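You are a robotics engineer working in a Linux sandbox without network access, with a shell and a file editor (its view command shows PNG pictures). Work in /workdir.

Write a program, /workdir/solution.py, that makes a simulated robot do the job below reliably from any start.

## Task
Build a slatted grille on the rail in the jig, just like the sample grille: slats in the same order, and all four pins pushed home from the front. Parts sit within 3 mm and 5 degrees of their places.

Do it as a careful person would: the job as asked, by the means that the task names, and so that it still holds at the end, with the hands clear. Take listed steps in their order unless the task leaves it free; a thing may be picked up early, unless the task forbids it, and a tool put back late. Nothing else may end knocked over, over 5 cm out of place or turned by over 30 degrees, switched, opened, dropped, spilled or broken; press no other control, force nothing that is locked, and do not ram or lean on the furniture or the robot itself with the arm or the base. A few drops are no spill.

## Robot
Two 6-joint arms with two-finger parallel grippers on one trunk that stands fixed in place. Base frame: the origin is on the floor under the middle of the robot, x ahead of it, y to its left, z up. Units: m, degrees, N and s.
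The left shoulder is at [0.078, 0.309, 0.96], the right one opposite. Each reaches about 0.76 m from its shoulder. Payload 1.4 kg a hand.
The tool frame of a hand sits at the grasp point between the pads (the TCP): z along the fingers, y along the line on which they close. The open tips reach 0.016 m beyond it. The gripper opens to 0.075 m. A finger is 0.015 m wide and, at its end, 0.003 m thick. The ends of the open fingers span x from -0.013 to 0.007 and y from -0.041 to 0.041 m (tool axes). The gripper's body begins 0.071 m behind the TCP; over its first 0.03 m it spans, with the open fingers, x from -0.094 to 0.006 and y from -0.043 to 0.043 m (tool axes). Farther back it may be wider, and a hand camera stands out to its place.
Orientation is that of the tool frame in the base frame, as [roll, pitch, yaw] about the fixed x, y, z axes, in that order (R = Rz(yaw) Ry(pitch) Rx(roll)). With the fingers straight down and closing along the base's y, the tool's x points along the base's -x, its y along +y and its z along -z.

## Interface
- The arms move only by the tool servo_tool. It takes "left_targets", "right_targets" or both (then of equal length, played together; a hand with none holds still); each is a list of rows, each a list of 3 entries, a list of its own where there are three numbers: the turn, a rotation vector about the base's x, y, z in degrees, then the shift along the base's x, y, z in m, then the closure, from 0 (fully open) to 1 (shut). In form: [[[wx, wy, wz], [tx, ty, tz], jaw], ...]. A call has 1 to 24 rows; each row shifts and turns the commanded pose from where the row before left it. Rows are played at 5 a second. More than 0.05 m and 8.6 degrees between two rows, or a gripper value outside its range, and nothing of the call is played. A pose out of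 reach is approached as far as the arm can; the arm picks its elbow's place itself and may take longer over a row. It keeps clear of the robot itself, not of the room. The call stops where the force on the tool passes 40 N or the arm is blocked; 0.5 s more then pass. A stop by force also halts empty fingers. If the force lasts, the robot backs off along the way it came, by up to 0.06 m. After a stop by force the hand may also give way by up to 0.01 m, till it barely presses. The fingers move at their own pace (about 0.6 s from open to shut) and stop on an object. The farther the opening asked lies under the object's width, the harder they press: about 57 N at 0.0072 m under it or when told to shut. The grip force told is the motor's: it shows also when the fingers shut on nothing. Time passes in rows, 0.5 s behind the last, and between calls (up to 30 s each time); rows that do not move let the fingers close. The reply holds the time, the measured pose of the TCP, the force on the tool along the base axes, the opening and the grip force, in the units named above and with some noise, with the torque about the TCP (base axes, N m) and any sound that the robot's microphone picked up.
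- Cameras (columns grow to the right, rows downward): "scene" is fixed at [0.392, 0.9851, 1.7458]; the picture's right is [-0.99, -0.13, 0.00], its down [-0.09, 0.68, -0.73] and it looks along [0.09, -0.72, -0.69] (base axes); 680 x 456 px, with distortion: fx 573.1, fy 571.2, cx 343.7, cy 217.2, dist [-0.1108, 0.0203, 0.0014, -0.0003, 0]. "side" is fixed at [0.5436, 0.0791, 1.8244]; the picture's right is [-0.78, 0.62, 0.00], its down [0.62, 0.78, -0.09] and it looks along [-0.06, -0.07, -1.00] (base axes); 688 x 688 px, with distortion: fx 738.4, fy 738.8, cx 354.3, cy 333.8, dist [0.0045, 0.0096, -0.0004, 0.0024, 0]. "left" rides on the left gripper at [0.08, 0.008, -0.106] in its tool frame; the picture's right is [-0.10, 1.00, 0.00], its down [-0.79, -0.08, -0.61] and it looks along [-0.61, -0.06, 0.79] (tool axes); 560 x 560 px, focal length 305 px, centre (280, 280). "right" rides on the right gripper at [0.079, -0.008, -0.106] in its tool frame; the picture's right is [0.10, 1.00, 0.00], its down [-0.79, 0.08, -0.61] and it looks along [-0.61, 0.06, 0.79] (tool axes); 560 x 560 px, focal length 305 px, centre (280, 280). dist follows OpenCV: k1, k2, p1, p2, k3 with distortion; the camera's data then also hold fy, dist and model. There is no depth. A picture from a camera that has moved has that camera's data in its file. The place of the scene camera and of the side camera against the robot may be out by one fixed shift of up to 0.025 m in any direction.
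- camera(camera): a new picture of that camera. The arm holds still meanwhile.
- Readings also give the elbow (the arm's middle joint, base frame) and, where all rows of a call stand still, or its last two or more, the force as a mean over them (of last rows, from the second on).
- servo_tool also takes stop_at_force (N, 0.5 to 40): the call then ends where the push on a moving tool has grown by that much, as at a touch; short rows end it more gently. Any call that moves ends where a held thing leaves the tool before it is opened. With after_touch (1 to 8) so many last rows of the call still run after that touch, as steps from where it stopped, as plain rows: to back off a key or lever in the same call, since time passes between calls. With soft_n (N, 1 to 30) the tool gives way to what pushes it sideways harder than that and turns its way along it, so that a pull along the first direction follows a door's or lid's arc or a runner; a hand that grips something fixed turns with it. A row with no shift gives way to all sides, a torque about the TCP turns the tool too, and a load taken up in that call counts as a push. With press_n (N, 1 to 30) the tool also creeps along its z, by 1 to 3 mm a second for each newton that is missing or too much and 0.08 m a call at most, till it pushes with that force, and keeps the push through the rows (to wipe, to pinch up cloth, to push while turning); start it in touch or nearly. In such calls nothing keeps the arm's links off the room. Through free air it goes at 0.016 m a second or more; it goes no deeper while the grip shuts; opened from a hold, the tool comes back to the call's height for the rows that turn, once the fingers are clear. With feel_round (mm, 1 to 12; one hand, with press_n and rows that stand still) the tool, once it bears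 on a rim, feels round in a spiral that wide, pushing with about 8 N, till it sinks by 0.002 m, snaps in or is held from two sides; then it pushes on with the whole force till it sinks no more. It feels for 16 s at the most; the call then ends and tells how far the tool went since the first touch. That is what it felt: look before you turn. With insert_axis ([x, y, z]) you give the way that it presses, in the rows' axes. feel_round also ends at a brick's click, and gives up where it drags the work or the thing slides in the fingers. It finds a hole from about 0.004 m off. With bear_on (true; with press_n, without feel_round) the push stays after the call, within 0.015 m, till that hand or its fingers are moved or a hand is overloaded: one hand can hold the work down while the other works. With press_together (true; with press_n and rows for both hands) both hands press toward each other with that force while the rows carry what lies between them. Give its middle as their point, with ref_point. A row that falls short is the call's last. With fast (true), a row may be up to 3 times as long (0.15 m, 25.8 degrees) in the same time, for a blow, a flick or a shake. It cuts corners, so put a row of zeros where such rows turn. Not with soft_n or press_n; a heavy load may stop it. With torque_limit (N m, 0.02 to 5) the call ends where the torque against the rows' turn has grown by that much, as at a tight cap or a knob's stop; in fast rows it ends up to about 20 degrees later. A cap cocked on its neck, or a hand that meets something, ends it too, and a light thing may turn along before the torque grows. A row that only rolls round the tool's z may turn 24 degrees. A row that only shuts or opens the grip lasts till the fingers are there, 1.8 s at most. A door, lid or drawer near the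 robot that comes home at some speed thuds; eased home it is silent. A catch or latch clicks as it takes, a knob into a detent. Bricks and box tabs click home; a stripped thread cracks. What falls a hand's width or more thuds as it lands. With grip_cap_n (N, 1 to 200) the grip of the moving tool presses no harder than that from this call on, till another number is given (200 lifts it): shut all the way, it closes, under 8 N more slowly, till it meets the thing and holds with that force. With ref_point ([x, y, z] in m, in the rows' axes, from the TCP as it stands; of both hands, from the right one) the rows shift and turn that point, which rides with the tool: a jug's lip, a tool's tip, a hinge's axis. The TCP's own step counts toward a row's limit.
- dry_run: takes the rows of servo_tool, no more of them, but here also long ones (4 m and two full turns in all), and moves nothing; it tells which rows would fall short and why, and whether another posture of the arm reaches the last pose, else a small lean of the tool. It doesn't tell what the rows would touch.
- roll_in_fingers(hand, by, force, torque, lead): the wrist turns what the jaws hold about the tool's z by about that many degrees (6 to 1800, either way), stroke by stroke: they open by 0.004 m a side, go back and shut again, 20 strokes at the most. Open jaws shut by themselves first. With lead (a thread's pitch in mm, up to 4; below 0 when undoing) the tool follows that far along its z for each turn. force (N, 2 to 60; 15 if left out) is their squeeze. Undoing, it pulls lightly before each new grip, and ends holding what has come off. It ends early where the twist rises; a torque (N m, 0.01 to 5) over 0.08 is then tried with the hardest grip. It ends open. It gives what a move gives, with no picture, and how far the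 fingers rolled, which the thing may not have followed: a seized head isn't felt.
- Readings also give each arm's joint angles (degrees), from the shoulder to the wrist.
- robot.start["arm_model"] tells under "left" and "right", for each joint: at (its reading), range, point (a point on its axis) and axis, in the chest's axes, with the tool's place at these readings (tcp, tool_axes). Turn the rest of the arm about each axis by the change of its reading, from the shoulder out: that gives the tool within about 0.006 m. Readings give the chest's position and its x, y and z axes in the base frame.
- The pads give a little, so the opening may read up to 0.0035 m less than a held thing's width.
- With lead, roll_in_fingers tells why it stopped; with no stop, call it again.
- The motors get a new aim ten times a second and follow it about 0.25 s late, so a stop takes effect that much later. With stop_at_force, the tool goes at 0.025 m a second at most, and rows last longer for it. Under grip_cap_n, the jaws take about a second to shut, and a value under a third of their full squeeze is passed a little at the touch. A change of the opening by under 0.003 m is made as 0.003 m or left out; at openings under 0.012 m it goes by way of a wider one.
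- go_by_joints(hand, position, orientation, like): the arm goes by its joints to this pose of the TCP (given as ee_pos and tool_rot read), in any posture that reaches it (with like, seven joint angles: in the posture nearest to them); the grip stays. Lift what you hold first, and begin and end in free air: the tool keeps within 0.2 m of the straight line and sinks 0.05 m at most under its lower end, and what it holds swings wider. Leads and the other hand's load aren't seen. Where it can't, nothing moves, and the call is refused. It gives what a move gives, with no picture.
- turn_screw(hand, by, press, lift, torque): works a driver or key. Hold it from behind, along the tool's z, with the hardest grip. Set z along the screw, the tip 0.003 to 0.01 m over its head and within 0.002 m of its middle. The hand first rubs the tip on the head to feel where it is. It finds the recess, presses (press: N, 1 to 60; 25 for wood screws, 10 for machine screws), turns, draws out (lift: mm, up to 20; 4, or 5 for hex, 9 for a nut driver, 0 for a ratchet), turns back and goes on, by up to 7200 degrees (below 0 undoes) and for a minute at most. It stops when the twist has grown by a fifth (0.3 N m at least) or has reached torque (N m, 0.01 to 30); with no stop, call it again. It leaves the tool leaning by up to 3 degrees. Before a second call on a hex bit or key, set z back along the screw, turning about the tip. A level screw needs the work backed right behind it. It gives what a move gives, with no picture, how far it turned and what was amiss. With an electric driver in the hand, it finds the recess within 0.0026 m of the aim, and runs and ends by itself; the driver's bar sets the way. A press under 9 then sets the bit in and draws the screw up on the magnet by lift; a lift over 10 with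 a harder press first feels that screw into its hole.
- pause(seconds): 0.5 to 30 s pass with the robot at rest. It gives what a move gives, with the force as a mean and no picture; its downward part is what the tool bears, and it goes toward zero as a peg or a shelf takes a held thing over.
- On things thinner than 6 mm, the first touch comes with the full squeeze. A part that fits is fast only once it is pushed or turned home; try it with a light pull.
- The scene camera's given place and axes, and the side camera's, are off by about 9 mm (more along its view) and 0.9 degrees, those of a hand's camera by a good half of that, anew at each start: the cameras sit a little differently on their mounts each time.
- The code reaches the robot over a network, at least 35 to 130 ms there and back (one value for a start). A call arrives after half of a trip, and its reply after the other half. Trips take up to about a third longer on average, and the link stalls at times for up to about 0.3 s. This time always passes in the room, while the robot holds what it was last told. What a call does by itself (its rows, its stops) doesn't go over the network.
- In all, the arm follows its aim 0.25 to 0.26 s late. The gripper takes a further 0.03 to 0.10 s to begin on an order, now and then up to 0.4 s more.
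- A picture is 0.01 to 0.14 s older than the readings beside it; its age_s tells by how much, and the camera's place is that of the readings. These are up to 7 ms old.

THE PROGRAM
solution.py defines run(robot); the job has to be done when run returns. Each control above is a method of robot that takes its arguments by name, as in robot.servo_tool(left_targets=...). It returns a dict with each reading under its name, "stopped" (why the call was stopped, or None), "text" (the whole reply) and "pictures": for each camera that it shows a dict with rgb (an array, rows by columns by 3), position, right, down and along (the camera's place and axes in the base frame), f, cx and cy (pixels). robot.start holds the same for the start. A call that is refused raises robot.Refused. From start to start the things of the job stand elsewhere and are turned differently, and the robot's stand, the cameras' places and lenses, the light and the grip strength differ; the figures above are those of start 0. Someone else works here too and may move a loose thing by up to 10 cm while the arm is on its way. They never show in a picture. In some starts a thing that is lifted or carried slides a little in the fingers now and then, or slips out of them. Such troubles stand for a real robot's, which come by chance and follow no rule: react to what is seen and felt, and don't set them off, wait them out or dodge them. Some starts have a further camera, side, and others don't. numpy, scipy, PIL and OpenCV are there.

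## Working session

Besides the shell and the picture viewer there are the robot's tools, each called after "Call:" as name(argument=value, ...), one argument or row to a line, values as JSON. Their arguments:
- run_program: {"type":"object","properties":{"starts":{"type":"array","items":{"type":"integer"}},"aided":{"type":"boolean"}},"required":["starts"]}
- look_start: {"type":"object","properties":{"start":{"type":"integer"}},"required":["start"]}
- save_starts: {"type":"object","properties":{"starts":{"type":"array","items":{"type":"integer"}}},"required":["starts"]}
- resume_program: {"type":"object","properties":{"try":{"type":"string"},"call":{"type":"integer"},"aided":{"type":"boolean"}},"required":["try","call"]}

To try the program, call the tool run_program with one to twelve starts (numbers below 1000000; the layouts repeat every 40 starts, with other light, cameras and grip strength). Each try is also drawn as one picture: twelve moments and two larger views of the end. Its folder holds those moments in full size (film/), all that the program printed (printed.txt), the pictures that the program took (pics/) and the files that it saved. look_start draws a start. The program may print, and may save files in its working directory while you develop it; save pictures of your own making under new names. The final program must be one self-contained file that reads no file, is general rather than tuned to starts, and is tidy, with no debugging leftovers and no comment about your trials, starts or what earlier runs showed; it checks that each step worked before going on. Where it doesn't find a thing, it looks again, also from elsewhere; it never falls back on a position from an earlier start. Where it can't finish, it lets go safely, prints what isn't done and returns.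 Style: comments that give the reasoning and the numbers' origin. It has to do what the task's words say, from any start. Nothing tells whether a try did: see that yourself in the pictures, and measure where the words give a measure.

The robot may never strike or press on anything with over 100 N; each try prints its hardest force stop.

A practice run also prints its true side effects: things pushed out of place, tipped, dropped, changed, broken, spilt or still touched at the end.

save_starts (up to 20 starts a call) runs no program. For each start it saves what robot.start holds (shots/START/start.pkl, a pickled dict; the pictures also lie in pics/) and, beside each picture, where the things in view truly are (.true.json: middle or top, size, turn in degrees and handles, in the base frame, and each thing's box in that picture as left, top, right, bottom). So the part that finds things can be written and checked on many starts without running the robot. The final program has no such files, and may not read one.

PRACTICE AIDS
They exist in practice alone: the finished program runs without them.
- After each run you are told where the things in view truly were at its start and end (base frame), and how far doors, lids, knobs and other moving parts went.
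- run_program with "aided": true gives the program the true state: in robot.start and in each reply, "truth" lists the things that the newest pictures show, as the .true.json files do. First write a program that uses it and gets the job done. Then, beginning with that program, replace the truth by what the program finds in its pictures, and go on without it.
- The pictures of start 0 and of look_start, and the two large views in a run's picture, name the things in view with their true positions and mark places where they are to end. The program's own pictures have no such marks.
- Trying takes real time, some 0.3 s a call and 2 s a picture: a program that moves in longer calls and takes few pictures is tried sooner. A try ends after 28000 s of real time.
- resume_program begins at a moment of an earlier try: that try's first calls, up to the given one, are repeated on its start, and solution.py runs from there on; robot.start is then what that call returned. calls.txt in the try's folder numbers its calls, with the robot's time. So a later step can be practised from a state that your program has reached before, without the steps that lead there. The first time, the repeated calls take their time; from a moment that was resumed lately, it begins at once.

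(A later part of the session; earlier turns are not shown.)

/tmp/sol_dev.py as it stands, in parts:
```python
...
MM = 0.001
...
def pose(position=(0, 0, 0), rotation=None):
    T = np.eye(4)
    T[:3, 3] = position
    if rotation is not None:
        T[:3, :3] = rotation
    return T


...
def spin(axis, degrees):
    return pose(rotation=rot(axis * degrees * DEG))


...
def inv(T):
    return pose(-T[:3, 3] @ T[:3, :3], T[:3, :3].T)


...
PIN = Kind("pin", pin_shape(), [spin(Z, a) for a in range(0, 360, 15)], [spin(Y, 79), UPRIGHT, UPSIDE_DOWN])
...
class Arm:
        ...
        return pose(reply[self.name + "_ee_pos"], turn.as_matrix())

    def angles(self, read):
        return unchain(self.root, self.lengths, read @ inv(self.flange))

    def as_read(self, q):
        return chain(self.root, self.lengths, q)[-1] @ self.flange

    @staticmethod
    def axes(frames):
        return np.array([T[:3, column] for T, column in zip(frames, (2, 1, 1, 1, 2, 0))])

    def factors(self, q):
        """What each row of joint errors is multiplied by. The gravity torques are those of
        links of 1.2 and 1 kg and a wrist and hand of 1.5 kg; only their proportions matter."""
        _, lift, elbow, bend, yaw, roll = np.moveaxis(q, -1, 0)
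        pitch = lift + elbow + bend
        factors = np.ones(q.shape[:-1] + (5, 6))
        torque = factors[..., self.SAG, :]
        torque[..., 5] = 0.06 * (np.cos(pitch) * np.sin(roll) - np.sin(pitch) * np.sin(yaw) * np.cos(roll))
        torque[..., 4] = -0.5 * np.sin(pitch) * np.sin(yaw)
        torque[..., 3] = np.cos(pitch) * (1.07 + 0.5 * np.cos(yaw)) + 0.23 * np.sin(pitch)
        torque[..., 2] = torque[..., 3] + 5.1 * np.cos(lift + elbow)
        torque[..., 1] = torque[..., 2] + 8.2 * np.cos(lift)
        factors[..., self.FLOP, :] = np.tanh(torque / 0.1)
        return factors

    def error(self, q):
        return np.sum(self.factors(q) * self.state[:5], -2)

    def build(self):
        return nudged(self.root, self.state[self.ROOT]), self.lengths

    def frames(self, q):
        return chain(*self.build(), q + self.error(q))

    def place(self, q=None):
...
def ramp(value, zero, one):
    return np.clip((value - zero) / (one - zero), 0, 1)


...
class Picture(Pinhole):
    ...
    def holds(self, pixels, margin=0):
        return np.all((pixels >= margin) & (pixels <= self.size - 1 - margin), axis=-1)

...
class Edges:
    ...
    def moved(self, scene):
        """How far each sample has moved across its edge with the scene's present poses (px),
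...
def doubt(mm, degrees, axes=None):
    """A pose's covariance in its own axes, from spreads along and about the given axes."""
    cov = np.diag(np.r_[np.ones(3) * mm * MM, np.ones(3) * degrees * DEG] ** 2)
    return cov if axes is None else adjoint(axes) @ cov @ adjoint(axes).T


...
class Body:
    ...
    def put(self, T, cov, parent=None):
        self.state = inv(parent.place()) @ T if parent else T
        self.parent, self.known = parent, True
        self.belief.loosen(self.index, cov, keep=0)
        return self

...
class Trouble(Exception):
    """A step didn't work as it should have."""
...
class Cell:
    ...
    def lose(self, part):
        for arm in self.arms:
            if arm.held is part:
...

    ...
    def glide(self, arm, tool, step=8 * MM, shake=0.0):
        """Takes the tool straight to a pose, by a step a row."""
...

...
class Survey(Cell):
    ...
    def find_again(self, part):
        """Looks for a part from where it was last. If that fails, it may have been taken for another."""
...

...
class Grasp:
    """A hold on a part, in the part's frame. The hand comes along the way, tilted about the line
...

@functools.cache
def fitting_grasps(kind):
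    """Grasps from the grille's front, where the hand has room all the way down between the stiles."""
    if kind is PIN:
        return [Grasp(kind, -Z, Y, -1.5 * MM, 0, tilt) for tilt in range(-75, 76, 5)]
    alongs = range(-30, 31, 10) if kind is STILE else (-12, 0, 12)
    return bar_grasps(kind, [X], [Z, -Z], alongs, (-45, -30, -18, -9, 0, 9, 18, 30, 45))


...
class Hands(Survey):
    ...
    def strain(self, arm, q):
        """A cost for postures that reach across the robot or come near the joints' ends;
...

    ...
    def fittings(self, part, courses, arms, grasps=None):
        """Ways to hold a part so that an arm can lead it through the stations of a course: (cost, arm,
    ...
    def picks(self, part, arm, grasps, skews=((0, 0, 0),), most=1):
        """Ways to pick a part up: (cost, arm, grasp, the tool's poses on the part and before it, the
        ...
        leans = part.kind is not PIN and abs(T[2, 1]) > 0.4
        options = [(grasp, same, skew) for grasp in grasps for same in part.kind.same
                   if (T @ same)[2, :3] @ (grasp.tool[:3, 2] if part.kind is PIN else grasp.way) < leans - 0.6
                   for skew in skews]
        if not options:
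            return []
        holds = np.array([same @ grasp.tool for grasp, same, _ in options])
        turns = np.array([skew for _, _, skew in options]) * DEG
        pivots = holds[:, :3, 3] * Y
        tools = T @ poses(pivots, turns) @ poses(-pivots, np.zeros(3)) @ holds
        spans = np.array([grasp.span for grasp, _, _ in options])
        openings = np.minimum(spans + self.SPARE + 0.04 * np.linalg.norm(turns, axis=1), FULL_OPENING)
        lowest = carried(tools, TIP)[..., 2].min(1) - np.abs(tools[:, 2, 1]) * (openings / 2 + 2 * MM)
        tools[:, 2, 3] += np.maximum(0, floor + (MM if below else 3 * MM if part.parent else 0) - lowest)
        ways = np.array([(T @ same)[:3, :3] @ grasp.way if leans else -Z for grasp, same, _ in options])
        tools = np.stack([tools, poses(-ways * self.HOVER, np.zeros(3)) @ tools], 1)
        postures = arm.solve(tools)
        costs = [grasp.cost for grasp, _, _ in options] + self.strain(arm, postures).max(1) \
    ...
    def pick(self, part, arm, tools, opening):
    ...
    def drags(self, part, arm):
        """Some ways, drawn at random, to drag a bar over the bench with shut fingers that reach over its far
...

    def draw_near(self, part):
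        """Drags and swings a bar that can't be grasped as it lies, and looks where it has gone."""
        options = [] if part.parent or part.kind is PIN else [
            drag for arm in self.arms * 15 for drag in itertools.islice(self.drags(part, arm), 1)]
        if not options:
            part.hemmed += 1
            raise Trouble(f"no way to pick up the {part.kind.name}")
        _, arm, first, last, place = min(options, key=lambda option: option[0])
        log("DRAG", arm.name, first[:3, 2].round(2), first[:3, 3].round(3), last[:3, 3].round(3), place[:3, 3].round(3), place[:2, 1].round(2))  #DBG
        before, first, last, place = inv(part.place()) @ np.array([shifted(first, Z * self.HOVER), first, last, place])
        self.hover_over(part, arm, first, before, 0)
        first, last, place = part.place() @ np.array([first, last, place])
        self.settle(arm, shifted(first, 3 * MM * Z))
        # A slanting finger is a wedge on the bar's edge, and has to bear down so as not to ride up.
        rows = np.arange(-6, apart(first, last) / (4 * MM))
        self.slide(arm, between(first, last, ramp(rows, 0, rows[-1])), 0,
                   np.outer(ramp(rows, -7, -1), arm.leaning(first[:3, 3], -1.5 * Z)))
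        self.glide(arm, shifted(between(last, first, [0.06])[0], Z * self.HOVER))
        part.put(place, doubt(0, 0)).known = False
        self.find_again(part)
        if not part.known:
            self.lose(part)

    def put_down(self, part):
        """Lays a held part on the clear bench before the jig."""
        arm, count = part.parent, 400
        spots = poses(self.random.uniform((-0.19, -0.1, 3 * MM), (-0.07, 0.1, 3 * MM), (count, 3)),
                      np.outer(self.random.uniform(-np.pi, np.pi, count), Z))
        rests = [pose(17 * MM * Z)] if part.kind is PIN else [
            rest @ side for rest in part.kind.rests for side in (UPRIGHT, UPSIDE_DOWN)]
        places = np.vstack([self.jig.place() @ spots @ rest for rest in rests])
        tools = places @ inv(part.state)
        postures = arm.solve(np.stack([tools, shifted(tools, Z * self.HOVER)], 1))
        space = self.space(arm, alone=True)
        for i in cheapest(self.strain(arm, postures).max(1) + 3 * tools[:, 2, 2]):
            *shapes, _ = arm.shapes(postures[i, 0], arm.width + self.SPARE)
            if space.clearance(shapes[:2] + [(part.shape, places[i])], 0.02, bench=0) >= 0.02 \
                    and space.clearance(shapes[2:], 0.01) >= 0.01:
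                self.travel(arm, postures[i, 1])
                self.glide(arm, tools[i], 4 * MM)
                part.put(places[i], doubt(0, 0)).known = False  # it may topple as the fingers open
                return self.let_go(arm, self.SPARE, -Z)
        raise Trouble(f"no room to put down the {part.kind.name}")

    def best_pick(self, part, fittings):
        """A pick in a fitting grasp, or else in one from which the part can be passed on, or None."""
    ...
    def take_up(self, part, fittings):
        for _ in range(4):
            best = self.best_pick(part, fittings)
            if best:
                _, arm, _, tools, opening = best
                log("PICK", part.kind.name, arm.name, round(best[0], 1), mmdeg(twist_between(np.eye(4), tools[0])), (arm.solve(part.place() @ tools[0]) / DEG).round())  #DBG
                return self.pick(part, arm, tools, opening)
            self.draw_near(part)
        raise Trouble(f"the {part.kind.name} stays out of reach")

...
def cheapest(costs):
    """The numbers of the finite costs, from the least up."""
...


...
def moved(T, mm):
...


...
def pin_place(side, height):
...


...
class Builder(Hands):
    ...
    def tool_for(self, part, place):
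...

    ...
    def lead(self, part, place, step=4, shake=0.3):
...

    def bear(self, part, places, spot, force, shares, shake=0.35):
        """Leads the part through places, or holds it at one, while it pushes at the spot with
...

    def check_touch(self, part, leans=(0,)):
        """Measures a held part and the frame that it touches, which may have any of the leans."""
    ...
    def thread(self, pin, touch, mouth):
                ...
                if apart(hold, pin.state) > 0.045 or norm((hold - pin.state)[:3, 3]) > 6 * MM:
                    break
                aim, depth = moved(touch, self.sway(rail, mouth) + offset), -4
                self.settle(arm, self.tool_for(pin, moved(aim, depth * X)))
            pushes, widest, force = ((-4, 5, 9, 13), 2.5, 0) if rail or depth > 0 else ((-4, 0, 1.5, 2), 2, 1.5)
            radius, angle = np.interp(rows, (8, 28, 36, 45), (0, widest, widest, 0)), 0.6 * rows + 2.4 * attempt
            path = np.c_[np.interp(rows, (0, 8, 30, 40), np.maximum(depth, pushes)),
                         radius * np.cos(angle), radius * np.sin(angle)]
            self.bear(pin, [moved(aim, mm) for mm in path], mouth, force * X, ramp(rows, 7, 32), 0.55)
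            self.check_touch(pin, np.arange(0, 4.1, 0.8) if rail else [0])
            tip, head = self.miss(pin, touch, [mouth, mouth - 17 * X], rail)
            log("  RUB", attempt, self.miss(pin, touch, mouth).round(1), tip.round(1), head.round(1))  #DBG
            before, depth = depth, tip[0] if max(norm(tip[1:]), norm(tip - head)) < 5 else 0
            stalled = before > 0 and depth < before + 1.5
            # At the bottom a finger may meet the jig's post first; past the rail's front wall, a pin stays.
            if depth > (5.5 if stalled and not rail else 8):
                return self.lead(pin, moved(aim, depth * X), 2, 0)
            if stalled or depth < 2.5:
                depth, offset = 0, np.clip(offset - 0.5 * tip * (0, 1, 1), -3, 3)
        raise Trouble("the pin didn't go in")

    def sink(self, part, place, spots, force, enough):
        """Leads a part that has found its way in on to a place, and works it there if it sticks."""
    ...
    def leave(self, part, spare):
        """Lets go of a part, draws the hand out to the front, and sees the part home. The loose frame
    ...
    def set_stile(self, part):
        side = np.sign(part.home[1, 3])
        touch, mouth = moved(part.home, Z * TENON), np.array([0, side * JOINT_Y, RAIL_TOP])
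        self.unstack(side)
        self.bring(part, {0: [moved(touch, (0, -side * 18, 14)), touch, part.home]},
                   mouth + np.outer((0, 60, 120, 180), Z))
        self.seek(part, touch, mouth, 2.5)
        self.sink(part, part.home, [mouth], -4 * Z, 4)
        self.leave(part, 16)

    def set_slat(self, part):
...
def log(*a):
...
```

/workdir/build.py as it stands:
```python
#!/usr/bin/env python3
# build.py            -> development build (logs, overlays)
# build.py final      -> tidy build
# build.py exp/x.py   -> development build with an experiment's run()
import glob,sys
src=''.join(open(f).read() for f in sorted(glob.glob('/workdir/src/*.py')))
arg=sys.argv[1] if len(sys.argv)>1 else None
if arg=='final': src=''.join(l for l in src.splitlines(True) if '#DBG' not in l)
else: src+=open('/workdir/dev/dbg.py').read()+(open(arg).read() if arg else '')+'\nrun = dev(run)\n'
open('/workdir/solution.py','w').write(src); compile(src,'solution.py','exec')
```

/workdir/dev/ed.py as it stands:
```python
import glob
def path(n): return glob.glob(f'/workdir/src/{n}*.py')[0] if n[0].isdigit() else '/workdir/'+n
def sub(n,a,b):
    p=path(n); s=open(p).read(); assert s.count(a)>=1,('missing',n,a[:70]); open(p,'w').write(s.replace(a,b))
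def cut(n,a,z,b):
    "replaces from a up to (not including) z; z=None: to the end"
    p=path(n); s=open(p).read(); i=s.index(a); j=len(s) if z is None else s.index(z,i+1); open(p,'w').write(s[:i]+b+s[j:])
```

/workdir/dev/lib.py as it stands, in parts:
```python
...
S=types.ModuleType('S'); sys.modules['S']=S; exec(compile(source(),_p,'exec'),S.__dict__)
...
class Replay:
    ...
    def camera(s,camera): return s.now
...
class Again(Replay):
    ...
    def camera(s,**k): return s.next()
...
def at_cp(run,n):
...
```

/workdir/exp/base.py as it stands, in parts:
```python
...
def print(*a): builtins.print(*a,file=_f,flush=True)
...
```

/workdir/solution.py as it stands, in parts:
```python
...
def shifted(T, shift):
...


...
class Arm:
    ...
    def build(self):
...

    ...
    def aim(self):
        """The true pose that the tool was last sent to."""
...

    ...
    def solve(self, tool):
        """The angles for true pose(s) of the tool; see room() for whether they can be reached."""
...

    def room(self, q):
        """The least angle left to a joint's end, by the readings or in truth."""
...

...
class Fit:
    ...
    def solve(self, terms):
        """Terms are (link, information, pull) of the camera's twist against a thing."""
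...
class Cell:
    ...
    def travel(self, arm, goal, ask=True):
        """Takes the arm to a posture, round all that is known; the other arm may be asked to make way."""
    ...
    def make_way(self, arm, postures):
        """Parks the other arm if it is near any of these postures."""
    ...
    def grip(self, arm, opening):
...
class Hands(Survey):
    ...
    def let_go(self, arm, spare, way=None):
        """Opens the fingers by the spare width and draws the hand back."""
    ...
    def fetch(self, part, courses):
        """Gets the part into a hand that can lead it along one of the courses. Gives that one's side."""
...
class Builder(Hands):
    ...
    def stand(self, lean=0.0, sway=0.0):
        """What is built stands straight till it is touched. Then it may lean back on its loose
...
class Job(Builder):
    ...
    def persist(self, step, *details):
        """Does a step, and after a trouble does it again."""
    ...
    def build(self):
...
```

```bash
cd /workdir; grep -n "def find_again" -B2 -A75 src/75_survey.py; grep -n "def leaning\|def leanings\|lean" src/55_find.py src/75_survey.py
```

```text
108-        self.search(kinds, self.jig.place()[:2, 3] - (0.12, 0))
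109-
110:    def find_again(self, part):
111-        """Looks for a part from where it was last. If that fails, it may have been taken for another."""
112-        near = np.clip(part.place()[:2, 3], self.patch[0] + 0.1, self.patch[1] - 0.1)
113-        self.search([part.kind], near, {STILE: 0.4, PIN: 0.2}.get(part.kind, 0.3))  # a stile may still stand up
114-        if self.missing(part.kind):
115-            self.find_parts()
116-
117-    def search(self, kinds, near, distance=0.3):
118-        """Goes over the bench square by square, from near a point outward, till no part of these
119-        kinds is missing. Two views of a square tell a thing's height, and so a slat from a stile.
120-        Two more also show what leans on something."""
121-        low, high = self.patch
122-        middles = [low + (high - low) * (x, y) for x in (0.25, 0.72) for y in (0.2, 0.5, 0.8)]
123-        others = [(middle, []) for middle in sorted(middles, key=lambda middle: norm(middle - near))]
124-        ways = (-0.6, 0.4, 1), (-0.3, -0.4, 1), (0.1, 0.2, 1), (-0.9, -0.1, 1)
125-        for middle, shots in [(near, [])] * 2 + others * 2:
126-            if any(map(self.missing, kinds)):
127-                corners = square(middle, min(0.12, 0.4 * distance))
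128-                shots += [self.look(self.view(corners, distance, way, 18, of=self.bodies()))
129-                          for way in ways[len(shots):][:2]]
130-                self.spot_seated(shots, kinds, self.fixtures)
131-                self.spot_loose(shots, kinds, np.clip([middle - 0.25, middle + 0.25], low - 0.05, high + 0.05))
132-
133-    def seats(self, kind):
134-        """Where a fixture holds this kind of part: the fixture, the pose and its play."""
135-        if kind is PIN:
136-            return [(self.block, pose(np.array([0, y, 21]) * MM), doubt((0.5, 0.5, 1), (2, 2, 0))) for y in SOCKETS]
137-        if kind in SLATS.values():
138-            height = kind.rests[1][2, 3] + 8 * MM
139-            return [(rack, pose((x * MM, 0, height)), doubt((0.7, 8, 0.3), (0.2, 4, 0.4)))
140-                    for rack in self.racks for x in SLOTS]
141-        return []
142-
143-    def spot_seated(self, shots, kinds, fixtures):
144-        scan = Scan([self.freeze(shot) for shot in shots])
145-        options = []
146-        for kind in filter(self.missing, kinds):
147-            for fixture, seat, play in self.seats(kind):
148-                slides = np.outer(np.linspace(-3, 3, 17) * np.sqrt(play[1, 1]), Y)
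149-                T = fixture.place() @ seat @ poses(slides, np.zeros(3))
150-                rough = scan.outlined(kind.shape, T, 3 * MM) - np.abs(slides[:, 1])
151-                if fixture in fixtures and rough.max() > 0.2 and self.vacant(kind, T[8], fixture):
152-                    options += [(kind, T[i], play, fixture) for i in {8, rough.argmax()}]
153-        self.accept(scan, options, 0.5)
154-
155-    def spot_loose(self, shots, kinds, area):
156-        scan = Scan([self.freeze(shot) for shot in shots])
157-        options = []
158-        for kind in filter(self.missing, kinds):
159-            # The outline doesn't tell where a stile's groove or the rail's mortises are.
160-            rolls = [UPRIGHT] + [UPSIDE_DOWN, FLAT, inv(FLAT)] * (kind in (STILE, RAIL))
161-            for rough, T in scan.on_bench(kind, area, 4):
162-                options += [(kind, T @ roll, doubt((4, 4, 0.4), (0.4, 0.4, 3), level(T @ roll)), None)
163-                            for roll in rolls[:2] if rough > 0.35]
164-            for rough, T in scan.aslant(kind, area, 3) if len(shots) > 2 and kind is not PIN else ():
165-                options += [(kind, T @ roll, doubt((2, 6, 2), (1.5, 10, 1.5)), None) for roll in rolls if rough > 0.35]
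166-        self.accept(scan, options, 0.7)
167-
168-    def vacant(self, kind, T, parent):
169-        others = [body for body in self.bodies() if body is not parent]
170-        gap = Space([(body.shape, body.place()) for body in others]).clearance([(kind.shape, T)], 0, bench=0)
171-        return gap > -1.5 * MM and not any(
172-            solid.distance(np.zeros((1, 3)), inv(body.place()) @ T) < MM
173-            for body in others for solid in body.shape.solids)
174-
175-    def accept(self, scan, options, enough):
176-        """Takes the options that fit best, as long as their places are vacant."""
177-        fitted = []
178-        for kind, T, play, parent in options:
179-            T, agreement, weakest = polish(scan.shots, kind, T, play)
180-            material = kind.shape.solids[0].material
181-            score = agreement if parent is self.block else (agreement + weakest) / 2
182-            shade = scan.shade(kind, T)
183-            score -= 0.3 * ramp(shade, *{BEECH: (-0.3, -0.8), WHITE: (-0.6, -1.0), WALNUT: (-0.6, 0)}[material])
184-            fitted.append((score, kind, T, play, parent))
185-            if score > enough - .15: log("  opt", kind.name, np.round([score, agreement, weakest, shade], 2), T[:3, 3].round(3))  #DBG
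src/55_find.py:107:        """Like on_bench(), for a bar that leans on something. It is laid through pairs of the
src/75_survey.py:120:        Two more also show what leans on something."""
```

```bash
cd /workdir; cat > /tmp/e.py <<'E'
from ed import *
# --- pins: a shaded pin, and no turn of the hand at the end
sub('85','''            self.bear(pin, [moved(aim, mm) for mm in path], mouth, force * X, ramp(rows, 7, 32), 0.55)
            self.check_touch(pin, np.arange(0, 4.1, 0.8) if rail else [0])
''','''            self.bear(pin, [moved(aim, mm) for mm in path], mouth, force * X, ramp(rows, 7, 32), 0.55)
            tool, was = self.tool_for(pin, aim), pin.state
            self.check_touch(pin, np.arange(0, 4.1, 0.8) if rail else [0])
            if (inv(was) @ pin.state)[2, 3] < -3 * MM:  # no push draws it forward: the hand's shadow has hidden it
                log("  SHADED")  #DBG
                pin.state = was
''')
sub('85','''                return self.lead(pin, moved(aim, depth * X), 2, 0)''','''                return self.glide(arm, moved(tool, depth * X), 2 * MM, 0)''')
# --- stiles
sub('85','''        self.sink(part, part.home, [mouth], -4 * Z, 4)
        self.leave(part, 16)
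''','''        # It drops the last 9 mm by itself. Forced to the bottom in the fingers, it wrenches the
        # loose rail about, and that can throw the other stile out.
        self.sink(part, moved(part.home, 9 * Z), [mouth], -Z, 4)
        self.leave(part, 16)
''')
# --- pins that lie the wrong way round
sub('80','''@functools.cache
def meeting_places():''','''@functools.cache
def nipping_grasps():
    """Grasps on a lying pin's head, also from the side of its tip."""
    return [Grasp(PIN, -Z, Y, -1.5 * MM, 0, tilt) for tilt in range(-140, 141, 20)]


@functools.cache
def meeting_places():''')
sub('80','''        pivots = holds[:, :3, 3] * Y
''','''        pivots = holds[:, :3, 3] * Y * (part.kind is not PIN)
''')
sub('80','''    def draw_near(self, part):
        """Drags and swings a bar that can't be grasped as it lies, and looks where it has gone."""
        options = [] if part.parent or part.kind is PIN else [
            drag for arm in self.arms * 15 for drag in itertools.islice(self.drags(part, arm), 1)]
        if not options:
            part.hemmed += 1
            raise Trouble(f"no way to pick up the {part.kind.name}")
        _, arm, first, last, place = min(options, key=lambda option: option[0])
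''','''    @staticmethod
    def best_way(part, options):
        if not options:
            part.hemmed += 1
            raise Trouble(f"no way to pick up the {part.kind.name}")
        return min(options, key=lambda option: option[0])[1:]

    def turn_round(self, pin):
        """Picks up a pin that lies the wrong way round for a fitting grasp, and lays it down afresh."""
        skews = np.outer(range(-40, 41, 20), pin.place()[2, :3])
        arm, _, tools, opening = self.best_way(
            pin, [pick for arm in self.arms for pick in self.picks(pin, arm, nipping_grasps(), skews)])
        log("NIP", arm.name, (pin.place() @ tools[0])[:3, :3].T.round(2).tolist(), round(opening / MM))  #DBG
        self.pick(pin, arm, tools, opening)
        self.put_down(pin)

    def draw_near(self, part):
        """Drags and swings a bar that can't be grasped as it lies."""
        arm, first, last, place = self.best_way(part, [] if part.parent else [
            drag for arm in self.arms * 15 for drag in itertools.islice(self.drags(part, arm), 1)])
''')
sub('80','''        part.put(place, doubt(0, 0)).known = False
        self.find_again(part)
        if not part.known:
            self.lose(part)
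''','''        part.put(place, doubt(0, 0)).known = False
''')
sub('80','''            self.draw_near(part)
''','''            (self.turn_round if part.kind is PIN else self.draw_near)(part)
            self.find_again(part)
            if not part.known:
                self.lose(part)
''')
sub('80','''        """Lays a held part on the clear bench before the jig."""
        arm, count = part.parent, 400
''','''        """Lays a held part on the clear bench before the jig; a pin, if it can, with its head toward
        the robot, from where a fitting grasp comes."""
        arm, count = part.parent, 400
''')
sub('80','''        rests = [pose(17 * MM * Z)] if part.kind is PIN else [
''','''        rests = [pose(17 * MM * Z), *PIN.rests[0] @ PIN.same] if part.kind is PIN else [
''')
sub('80','''        for i in cheapest(self.strain(arm, postures).max(1) + 3 * tools[:, 2, 2]):
''','''        costs = self.strain(arm, postures).max(1) + 3 * tools[:, 2, 2]
        if part.kind is PIN:
            costs += 2 * places[:, 0, 2] + 6 * np.abs(tools[:, 2, 1]) + 15 * places[:, 0, 3]
        for i in cheapest(costs):
''')
E
PYTHONPATH=dev:/tmp:. python3 /tmp/e.py && ./build.py && cat > dev/p381.py <<'E'
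from lib import *
import time
job=at_cp('048_start381',966)
np.set_printoptions(precision=2,suppress=True)
pin=[p for p in job.parts if p.kind is S.PIN and not p.built][0]
J=job.jig.place(); rng=np.random.default_rng(0)
home=S.pin_place(1,69); courses={0:[S.moved(home,-40*S.X),S.moved(home,-6*S.X)]}
fit=job.fittings(pin,courses,job.arms)
for x in (-0.06,-0.08,-0.11,-0.16,-0.22):
  row=[]
  for y in (0.1,0.03,-0.06):
    s=''
    for yaw in range(0,360,30):
        pin.state=J@S.pose((x,y,0))@S.spin(S.Z,yaw)@S.PIN.rests[0]
        if job.best_pick(pin,fit): s+='F'; continue
        sk=np.outer(range(-40,41,20),pin.place()[2,:3])
        s+='n' if [p for arm in job.arms for p in job.picks(pin,arm,S.nipping_grasps(),sk)] else '.'
    row.append(s)
  print(x,row,flush=True)
E
time ./py dev/p381.py; grep -n "def lose" -A14 src/*.py | cut -d- -f3- | head -20
```

```text
-0.06 ['nnFFFFFFFFFn', 'nnFFFFFFFFFn', 'nnFFFFFFFFFn']
-0.08 ['nFFFFFFFFFFn', 'nnFFFFFFFFFn', 'nnFFFFFFFFFn']
-0.11 ['nFFFFFFFFFFF', 'nnFFFFFFFFFF', 'nFFFFFFFFFFn']
-0.16 ['FFFFFFFFFFFF', 'FFFFFFnFFFFF', 'nFFFFFFFFFFF']
-0.22 ['FFFFFnnnFFFF', 'FFFFFnnnFFFF', 'FFFFFnnnFFFF']
src/70_cell.py:61:    def lose(self, part):
        for arm in self.arms:
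            if arm.held is part:
                arm.held = None
        part.put(part.place(), doubt(0, 0)).known = part.built = False
        raise Trouble(f"the {part.kind.name} is not where it was")

    def play(self, arm, postures):
        """Plays one row for each posture. Tells whether all were played without a stop."""
        commands = [arm.command]
        for q in np.clip(postures, arm.low + DEG, arm.high - DEG):
            twist = twist_between(commands[-1], arm.as_read(q)).reshape(2, 3)
            count = int((np.linalg.norm(twist, axis=1) / self.ROW).max() / 1.05) + 1
            commands += list(between(commands[-1], arm.as_read(q), np.arange(1, count + 1) / count))
        rows = [[(rotvec(b[:3, :3] @ a[:3, :3].T) / DEG).tolist(), (b - a)[:3, 3].tolist(),
real	0m8.057s
user	0m8.026s
sys	0m0.088s
```

```bash
cd /workdir; cat > /tmp/e.py <<'E'
from ed import *
sub('80',''' + 6 * np.abs(tools[:, 2, 1]) + 15 * places[:, 0, 3]''',''' + 6 * np.abs(tools[:, 2, 1])''')
E
PYTHONPATH=dev:/tmp:. python3 /tmp/e.py; cat > exp/pop4.py <<'E'

class Over(Exception): pass
class Pop(Job):
    def state(self, tag):
        st = [k for k in self.robot.truth if 'stile' in k['name']]
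        log('ST', tag, [(k['centre'], k['yaw'], k.get('tilt')) for k in sorted(st, key=lambda k: -k['centre'][1])])
        k = max(st, key=lambda k: k['centre'][1])
        if abs(k['centre'][2] - 0.909) > 0.012 or 12 < (k.get('tilt') or 0) < 168 or abs(k['centre'][1] - self.left) > 0.01:
            print('POP', tag); raise Over
    def sink(self, part, place, spots, force, enough):
        if part.home[1, 3] > 0: return Job.sink(self, part, place, spots, force, enough)
        self.robot.camera(camera='scene'); arm = part.parent
        self.left = max(k['centre'][1] for k in self.robot.truth if 'stile' in k['name'])
        for i in range(14):
            self.lead(part, place, 7); self.state(f'{i} lead')
            self.bear(part, place, np.mean(spots, 0), force, [0.4, 0.8, 1, 1, 1, 1, 0.5, 0, 0], 0.35); self.state(f'{i} bear')
            arm.held = None; here = arm.aim()
            self.grip(arm, arm.width + 16 * MM); self.state(f'{i} open')
            self.glide(arm, shifted(arm.aim(), Z * max(0, (arm.place() - arm.aim())[2, 3] + MM)), MM, 0.3)
            self.glide(arm, shifted(arm.aim(), -X * (self.HOVER + 0.05 * part.home[2, 3])), 5 * MM, 0.3); self.state(f'{i} draw')
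            if i == 13: break
            self.grip(arm, 44 * MM); self.glide(arm, self.tool_for(part, part.home), 8 * MM, 0.3); self.grip(arm, 0); self.state(f'{i} grip')
            if arm.width < 0.02: print('missed', i); raise Over
            self.glide(arm, moved(arm.aim(), 15 * Z), 5 * MM, 0.3); self.state(f'{i} lift')
        part.put(self.jig.place() @ part.home, doubt(1, 1), self.jig).built = True
        raise Over
    def pins_test(self):
        self.stand()
        home = pin_place(1, 69); courses = {0: [moved(home, -40 * X), moved(home, -6 * X)]}
        for n, pin in enumerate([p for p in self.parts if p.kind is PIN][:3]):
            def drop():
                self.fetch(pin, courses); arm = pin.parent
                for _ in range(200):
                    place = moved(home, (self.random.uniform(-75, -45), self.random.uniform(-170, 0), self.random.uniform(0, 40)))
                    q = arm.solve(self.tool_for(pin, place))
                    if arm.room(q) > self.ROOM: break
                self.make_way(arm, [q]); self.travel(arm, q); self.let_go(arm, 0.02)
                pin.put(pin.place(), doubt(0, 0)).known = False
            def nip():
                if not pin.known: self.find_again(pin)
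                if not pin.known: self.lose(pin)
                log('LIES', (inv(self.jig.place()) @ pin.place())[:3, 2:].T.round(3).tolist())
                self.turn_round(pin); self.find_again(pin)
                log('LAID', pin.known, (inv(self.jig.place()) @ pin.place())[:3, 2:].T.round(3).tolist())
            def again():
                if not pin.known: self.find_again(pin)
                if not pin.known: self.lose(pin)
                self.fetch(pin, courses); log('AGAIN OK'); self.put_down(pin); self.find_again(pin)
            self.persist(drop); self.persist(nip); self.persist(again)
            print('pin ok', end=' ')
def main(robot):
    job = Pop(robot)
    try: job.build()
    except Over: pass
    for arm in job.arms:
        if arm.held: arm.held.built = True; job.let_go(arm, 0.016, X)
    try: job.pins_test()
    except Trouble as t: print('T', t)
run = main
E
./build.py exp/pop4.py; tail -5 solution.py
```

```text
    try: job.pins_test()
    except Trouble as t: print('T', t)
run = main

run = dev(run)
```

Call:
run_program(
  starts=[399,264,126,129,381,4,13,33],
  aided=true,
)

```text
start 399: the program ran to its end; ended at 1211 s after 573 calls; force stops 0; side effects: none; picture: runs/050_start399/film.png
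truly, at the start (base frame, m): grille stile middle [0.347, 0.128, 0.749], turned 2.0 degrees; grille stile middle [0.463, 0.096, 0.749], turned 5.0 degrees; white slat middle [0.355, -0.15, 0.754], turned -90.0 degrees; beech slat middle [0.355, 0.39, 0.758], turned -90.0 degrees; walnut slat middle [0.507, -0.15, 0.754], turned -90.0 degrees; beech slat middle [0.393, 0.39, 0.758], turned -90.0 degrees; white slat middle [0.393, -0.15, 0.754], turned -90.0 degrees; beech slat middle [0.431, 0.39, 0.758], turned -90.0 degrees; white slat middle [0.431, -0.15, 0.754], turned -90.0 degrees; beech slat middle [0.469, 0.39, 0.758], turned -90.0 degrees; walnut slat middle [0.545, -0.15, 0.754], turned -90.0 degrees; beech slat middle [0.507, 0.39, 0.758], turned -90.0 degrees; white slat middle [0.469, -0.15, 0.754], turned -90.0 degrees; top grille rail middle [0.655, -0.151, 0.756], turned -116.0 degrees; walnut pin middle [0.62, 0.458, 0.757], turned -90.0 degrees; walnut pin middle [0.62, 0.413, 0.757], turned -90.0 degrees
truly, at the end (base frame, m): grille stile middle [0.545, 0.207, 0.909], turned -90.0 degrees; grille stile middle [0.545, 0.033, 0.909], turned 90.0 degrees; white slat middle [0.355, -0.15, 0.754], turned -90.0 degrees; beech slat middle [0.355, 0.39, 0.758], turned -90.0 degrees; walnut slat middle [0.507, -0.15, 0.754], turned -90.0 degrees; beech slat middle [0.393, 0.39, 0.758], turned -90.0 degrees; white slat middle [0.393, -0.15, 0.754], turned -90.0 degrees; beech slat middle [0.431, 0.39, 0.758], turned -90.0 degrees; white slat middle [0.431, -0.15, 0.754], turned -90.0 degrees; beech slat middle [0.469, 0.39, 0.758], turned -90.0 degrees; walnut slat middle [0.545, -0.15, 0.754], turned -90.0 degrees; beech slat middle [0.507,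 0.39, 0.758], turned -90.0 degrees; white slat middle [0.469, -0.15, 0.754], turned -90.0 degrees; top grille rail middle [0.655, -0.151, 0.756], turned -116.0 degrees; walnut pin middle [0.472, 0.035, 0.745], turned 135.0 degrees; walnut pin middle [0.356, 0.123, 0.753], turned 45.0 degrees
pin ok pin ok pin ok

start 264: the program ran to its end; ended at 1465 s after 664 calls; force stops 0; side effects: none; picture: runs/050_start264/film.png
truly, at the start (base frame, m): grille stile middle [0.322, -0.044, 0.749], turned -4.0 degrees; grille stile middle [0.375, -0.065, 0.749], turned -2.0 degrees; white slat middle [0.305, -0.3, 0.754], turned -90.0 degrees; beech slat middle [0.305, 0.24, 0.758], turned -90.0 degrees; walnut slat middle [0.457, -0.3, 0.754], turned -90.0 degrees; beech slat middle [0.343, 0.24, 0.758], turned -90.0 degrees; white slat middle [0.343, -0.3, 0.754], turned -90.0 degrees; beech slat middle [0.381, 0.24, 0.758], turned -90.0 degrees; white slat middle [0.381, -0.3, 0.754], turned -90.0 degrees; beech slat middle [0.419, 0.24, 0.758], turned -90.0 degrees; walnut slat middle [0.495, -0.3, 0.754], turned -90.0 degrees; beech slat middle [0.457, 0.24, 0.758], turned -90.0 degrees; white slat middle [0.419, -0.3, 0.754], turned -90.0 degrees; top grille rail middle [0.71, -0.196, 0.756], turned -86.0 degrees; walnut pin middle [0.57, 0.307, 0.757], turned -90.0 degrees; walnut pin middle [0.57, 0.262, 0.757], turned -90.0 degrees
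truly, at the end (base frame, m): 
pin ok pin ok pin ok

start 126: the program ran to its end; ended at 820 s after 393 calls; force stops 0; side effects: none; picture: runs/050_start126/film.png
truly, at the start (base frame, m): grille stile middle [0.361, 0.119, 0.749], turned -7.0 degrees; grille stile middle [0.441, 0.059, 0.749], turned 10.0 degrees; white slat middle [0.355, -0.2, 0.754], turned -90.0 degrees; beech slat middle [0.355, 0.34, 0.758], turned -90.0 degrees; walnut slat middle [0.507, -0.2, 0.754], turned -90.0 degrees; beech slat middle [0.393, 0.34, 0.758], turned -90.0 degrees; white slat middle [0.393, -0.2, 0.754], turned -90.0 degrees; beech slat middle [0.431, 0.34, 0.758], turned -90.0 degrees; white slat middle [0.431, -0.2, 0.754], turned -90.0 degrees; beech slat middle [0.469, 0.34, 0.758], turned -90.0 degrees; walnut slat middle [0.545, -0.2, 0.754], turned -90.0 degrees; beech slat middle [0.507, 0.34, 0.758], turned -90.0 degrees; white slat middle [0.469, -0.2, 0.754], turned -90.0 degrees; top grille rail middle [0.68, -0.064, 0.756], turned -99.0 degrees; walnut pin middle [0.62, 0.408, 0.757], turned -90.0 degrees; walnut pin middle [0.62, 0.363, 0.757], turned -90.0 degrees
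truly, at the end (base frame, m): grille stile middle [0.545, 0.158, 0.909], turned -90.0 degrees; grille stile middle [0.545, -0.016, 0.909], turned 90.0 degrees; white slat middle [0.355, -0.2, 0.754], turned -90.0 degrees; beech slat middle [0.355, 0.34, 0.758], turned -90.0 degrees; walnut slat middle [0.507, -0.2, 0.754], turned -90.0 degrees; beech slat middle [0.393, 0.34, 0.758], turned -90.0 degrees; white slat middle [0.393, -0.2, 0.754], turned -90.0 degrees; beech slat middle [0.431, 0.34, 0.758], turned -90.0 degrees; white slat middle [0.431, -0.2, 0.754], turned -90.0 degrees; beech slat middle [0.469, 0.34, 0.758], turned -90.0 degrees; walnut slat middle [0.545, -0.2, 0.754], turned -90.0 degrees; beech slat middle [0.507, 0.34, 0.758], turned -90.0 degrees; white slat middle [0.469, -0.2, 0.754], turned -90.0 degrees; top grille rail middle [0.68, -0.064, 0.756], turned -99.0 degrees; walnut pin middle [0.62, 0.408, 0.757], turned -90.0 degrees; walnut pin middle [0.496, 0.049, 0.745], turned 20.0 degrees
T no way to pick up the pin

start 129: the program ran to its end; ended at 1726 s after 739 calls; force stops 0; side effects: none; picture: runs/050_start129/film.png
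truly, at the start (base frame, m): grille stile middle [0.356, 0.007, 0.749], turned 6.0 degrees; grille stile middle [0.437, 0.066, 0.749], turned 15.0 degrees; white slat middle [0.355, -0.25, 0.754], turned -90.0 degrees; beech slat middle [0.355, 0.29, 0.758], turned -90.0 degrees; walnut slat middle [0.507, -0.25, 0.754], turned -90.0 degrees; beech slat middle [0.393, 0.29, 0.758], turned -90.0 degrees; white slat middle [0.393, -0.25, 0.754], turned -90.0 degrees; beech slat middle [0.431, 0.29, 0.758], turned -90.0 degrees; white slat middle [0.431, -0.25, 0.754], turned -90.0 degrees; beech slat middle [0.469, 0.29, 0.758], turned -90.0 degrees; walnut slat middle [0.545, -0.25, 0.754], turned -90.0 degrees; beech slat middle [0.507, 0.29, 0.758], turned -90.0 degrees; white slat middle [0.469, -0.25, 0.754], turned -90.0 degrees; top grille rail middle [0.682, -0.178, 0.756], turned 68.0 degrees; walnut pin middle [0.62, 0.358, 0.757], turned -90.0 degrees; walnut pin middle [0.62, 0.313, 0.757], turned -90.0 degrees
truly, at the end (base frame, m): grille stile middle [0.545, 0.108, 0.909], turned -90.0 degrees; grille stile middle [0.545, -0.066, 0.909], turned 90.0 degrees; white slat middle [0.355, -0.25, 0.754], turned -90.0 degrees; beech slat middle [0.355, 0.29, 0.758], turned -90.0 degrees; walnut slat middle [0.507, -0.25, 0.754], turned -90.0 degrees; beech slat middle [0.393, 0.29, 0.758], turned -90.0 degrees; white slat middle [0.393, -0.25, 0.754], turned -90.0 degrees; beech slat middle [0.431, 0.29, 0.758], turned -90.0 degrees; white slat middle [0.431, -0.25, 0.754], turned -90.0 degrees; beech slat middle [0.469, 0.29, 0.758], turned -90.0 degrees; walnut slat middle [0.545, -0.25, 0.754], turned -90.0 degrees; beech slat middle [0.507,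 0.29, 0.758], turned -90.0 degrees; white slat middle [0.469, -0.25, 0.754], turned -90.0 degrees; top grille rail middle [0.682, -0.178, 0.756], turned 68.0 degrees; walnut pin middle [0.494, 0.119, 0.745], turned 17.0 degrees; walnut pin middle [0.397, 0.036, 0.745], turned 145.0 degrees
pin ok T the pin is not where it was

start 381: the program ran to its end; ended at 798 s after 400 calls; force stops 0; side effects: none; picture: runs/050_start381/film.png
truly, at the start (base frame, m): grille stile middle [0.255, 0.003, 0.749], turned -5.0 degrees; grille stile middle [0.315, -0.091, 0.749], turned 4.0 degrees; white slat middle [0.255, -0.3, 0.754], turned -90.0 degrees; beech slat middle [0.255, 0.24, 0.758], turned -90.0 degrees; walnut slat middle [0.407, -0.3, 0.754], turned -90.0 degrees; beech slat middle [0.293, 0.24, 0.758], turned -90.0 degrees; white slat middle [0.293, -0.3, 0.754], turned -90.0 degrees; beech slat middle [0.331, 0.24, 0.758], turned -90.0 degrees; white slat middle [0.331, -0.3, 0.754], turned -90.0 degrees; beech slat middle [0.369, 0.24, 0.758], turned -90.0 degrees; walnut slat middle [0.445, -0.3, 0.754], turned -90.0 degrees; beech slat middle [0.407, 0.24, 0.758], turned -90.0 degrees; white slat middle [0.369, -0.3, 0.754], turned -90.0 degrees; top grille rail middle [0.621, -0.291, 0.756], turned -63.0 degrees; walnut pin middle [0.52, 0.307, 0.757], turned -90.0 degrees; walnut pin middle [0.52, 0.262, 0.757], turned -90.0 degrees
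truly, at the end (base frame, m): grille stile middle [0.445, 0.057, 0.909], turned -90.0 degrees; grille stile middle [0.445, -0.117, 0.909], turned 89.0 degrees; white slat middle [0.255, -0.3, 0.754], turned -90.0 degrees; beech slat middle [0.255, 0.24, 0.758], turned -90.0 degrees; walnut slat middle [0.407, -0.3, 0.754], turned -90.0 degrees; beech slat middle [0.293, 0.24, 0.758], turned -90.0 degrees; white slat middle [0.293, -0.3, 0.754], turned -90.0 degrees; beech slat middle [0.331, 0.24, 0.758], turned -90.0 degrees; white slat middle [0.331, -0.3, 0.754], turned -90.0 degrees; beech slat middle [0.369, 0.24, 0.758], turned -90.0 degrees; walnut slat middle [0.445, -0.3, 0.754], turned -90.0 degrees; beech slat middle [0.407, 0.24, 0.758], turned -90.0 degrees; white slat middle [0.369, -0.3, 0.754], turned -90.0 degrees; top grille rail middle [0.621, -0.291, 0.756], turned -63.0 degrees; walnut pin middle [0.52, 0.307, 0.757], turned -90.0 degrees; walnut pin middle [0.398, 0.001, 0.745], turned -155.0 degrees
T no way to pick up the pin

start 4: the program ran to its end; ended at 886 s after 441 calls; force stops 0; side effects: none; picture: runs/050_start4/film.png
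truly, at the start (base frame, m): grille stile middle [0.257, -0.018, 0.749], turned -12.0 degrees; grille stile middle [0.353, -0.043, 0.749], turned 16.0 degrees; white slat middle [0.255, -0.25, 0.754], turned -90.0 degrees; beech slat middle [0.255, 0.29, 0.758], turned -90.0 degrees; walnut slat middle [0.407, -0.25, 0.754], turned -90.0 degrees; beech slat middle [0.293, 0.29, 0.758], turned -90.0 degrees; white slat middle [0.293, -0.25, 0.754], turned -90.0 degrees; beech slat middle [0.331, 0.29, 0.758], turned -90.0 degrees; white slat middle [0.331, -0.25, 0.754], turned -90.0 degrees; beech slat middle [0.369, 0.29, 0.758], turned -90.0 degrees; walnut slat middle [0.445, -0.25, 0.754], turned -90.0 degrees; beech slat middle [0.407, 0.29, 0.758], turned -90.0 degrees; white slat middle [0.369, -0.25, 0.754], turned -90.0 degrees; top grille rail middle [0.551, -0.23, 0.756], turned -81.0 degrees; walnut pin middle [0.52, 0.358, 0.757], turned -90.0 degrees; walnut pin middle [0.52, 0.313, 0.757], turned -90.0 degrees
truly, at the end (base frame, m): grille stile middle [0.445, 0.107, 0.909], turned -90.0 degrees; grille stile middle [0.445, -0.066, 0.909], turned 89.0 degrees; white slat middle [0.255, -0.25, 0.754], turned -90.0 degrees; beech slat middle [0.255, 0.29, 0.758], turned -90.0 degrees; walnut slat middle [0.407, -0.25, 0.754], turned -90.0 degrees; beech slat middle [0.293, 0.29, 0.758], turned -90.0 degrees; white slat middle [0.293, -0.25, 0.754], turned -90.0 degrees; beech slat middle [0.331, 0.29, 0.758], turned -90.0 degrees; white slat middle [0.331, -0.25, 0.754], turned -90.0 degrees; beech slat middle [0.369, 0.29, 0.758], turned -90.0 degrees; walnut slat middle [0.445, -0.25, 0.754], turned -90.0 degrees; beech slat middle [0.407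, 0.29, 0.758], turned -90.0 degrees; white slat middle [0.369, -0.25, 0.754], turned -90.0 degrees; top grille rail middle [0.551, -0.23, 0.756], turned -81.0 degrees; walnut pin middle [0.52, 0.358, 0.757], turned -90.0 degrees; walnut pin middle [0.388, -0.034, 0.745], turned -71.0 degrees
T no way to pick up the pin

start 13: the program ran to its end; ended at 1323 s after 606 calls; force stops 0; side effects: none; picture: runs/050_start13/film.png
truly, at the start (base frame, m): grille stile middle [0.399, 0.115, 0.749], turned -1.0 degrees; grille stile middle [0.484, 0.092, 0.749], turned -2.0 degrees; white slat middle [0.405, -0.2, 0.754], turned -90.0 degrees; beech slat middle [0.405, 0.34, 0.758], turned -90.0 degrees; walnut slat middle [0.557, -0.2, 0.754], turned -90.0 degrees; beech slat middle [0.443, 0.34, 0.758], turned -90.0 degrees; white slat middle [0.443, -0.2, 0.754], turned -90.0 degrees; beech slat middle [0.481, 0.34, 0.758], turned -90.0 degrees; white slat middle [0.481, -0.2, 0.754], turned -90.0 degrees; beech slat middle [0.519, 0.34, 0.758], turned -90.0 degrees; walnut slat middle [0.595, -0.2, 0.754], turned -90.0 degrees; beech slat middle [0.557, 0.34, 0.758], turned -90.0 degrees; white slat middle [0.519, -0.2, 0.754], turned -90.0 degrees; top grille rail middle [0.687, -0.199, 0.756], turned 96.0 degrees; walnut pin middle [0.67, 0.408, 0.757], turned -90.0 degrees; walnut pin middle [0.67, 0.363, 0.757], turned -90.0 degrees
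truly, at the end (base frame, m): grille stile middle [0.595, 0.157, 0.909], turned -90.0 degrees; grille stile middle [0.595, -0.016, 0.909], turned 90.0 degrees; white slat middle [0.405, -0.2, 0.754], turned -90.0 degrees; beech slat middle [0.405, 0.34, 0.758], turned -90.0 degrees; walnut slat middle [0.557, -0.2, 0.754], turned -90.0 degrees; beech slat middle [0.443, 0.34, 0.758], turned -90.0 degrees; white slat middle [0.443, -0.2, 0.754], turned -90.0 degrees; beech slat middle [0.481, 0.34, 0.758], turned -90.0 degrees; white slat middle [0.481, -0.2, 0.754], turned -90.0 degrees; beech slat middle [0.519, 0.34, 0.758], turned -90.0 degrees; walnut slat middle [0.595, -0.2, 0.754], turned -90.0 degrees; beech slat middle [0.557, 0.34, 0.758], turned -90.0 degrees; white slat middle [0.519, -0.2, 0.754], turned -90.0 degrees; top grille rail middle [0.687, -0.199, 0.756], turned 96.0 degrees; walnut pin middle [0.67, 0.408, 0.757], turned -90.0 degrees; walnut pin middle [0.54, 0.091, 0.745], turned 103.0 degrees
pin ok pin ok een[part] for shot in shots])
                     ~~~~~~~~~^^^^^^
KeyError: <<run_path>.Body object at 0x7fc1fd9aba10>

start 33: the program ran to its end; ended at 2163 s after 864 calls; force stops 0; side effects: none; picture: runs/050_start33/film.png
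truly, at the start (base frame, m): grille stile middle [0.315, 0.123, 0.749], turned 2.0 degrees; grille stile middle [0.41, 0.13, 0.749], turned 3.0 degrees; white slat middle [0.305, -0.2, 0.754], turned -90.0 degrees; beech slat middle [0.305, 0.34, 0.758], turned -90.0 degrees; walnut slat middle [0.457, -0.2, 0.754], turned -90.0 degrees; beech slat middle [0.343, 0.34, 0.758], turned -90.0 degrees; white slat middle [0.343, -0.2, 0.754], turned -90.0 degrees; beech slat middle [0.381, 0.34, 0.758], turned -90.0 degrees; white slat middle [0.381, -0.2, 0.754], turned -90.0 degrees; beech slat middle [0.419, 0.34, 0.758], turned -90.0 degrees; walnut slat middle [0.495, -0.2, 0.754], turned -90.0 degrees; beech slat middle [0.457, 0.34, 0.758], turned -90.0 degrees; white slat middle [0.419, -0.2, 0.754], turned -90.0 degrees; top grille rail middle [0.641, -0.163, 0.756], turned 118.0 degrees; walnut pin middle [0.57, 0.407, 0.757], turned -90.0 degrees; walnut pin middle [0.57, 0.362, 0.757], turned -90.0 degrees
truly, at the end (base frame, m): grille stile middle [0.495, 0.157, 0.909], turned -91.0 degrees; grille stile middle [0.495, -0.017, 0.909], turned 90.0 degrees; white slat middle [0.305, -0.2, 0.754], turned -90.0 degrees; beech slat middle [0.305, 0.34, 0.758], turned -90.0 degrees; walnut slat middle [0.457, -0.2, 0.754], turned -90.0 degrees; beech slat middle [0.343, 0.34, 0.758], turned -90.0 degrees; white slat middle [0.343, -0.2, 0.754], turned -90.0 degrees; beech slat middle [0.381, 0.34, 0.758], turned -90.0 degrees; white slat middle [0.381, -0.2, 0.754], turned -90.0 degrees; beech slat middle [0.419, 0.34, 0.758], turned -90.0 degrees; walnut slat middle [0.495, -0.2, 0.754], turned -90.0 degrees; beech slat middle [0.457, 0.34, 0.758],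 turned -90.0 degrees; white slat middle [0.419, -0.2, 0.754], turned -90.0 degrees; top grille rail middle [0.641, -0.163, 0.756], turned 118.0 degrees; walnut pin middle [0.411, 0.045, 0.745], turned 169.0 degrees; walnut pin middle [0.32, 0.116, 0.753], turned 70.0 degrees
pin ok T the pin is not where it was
```

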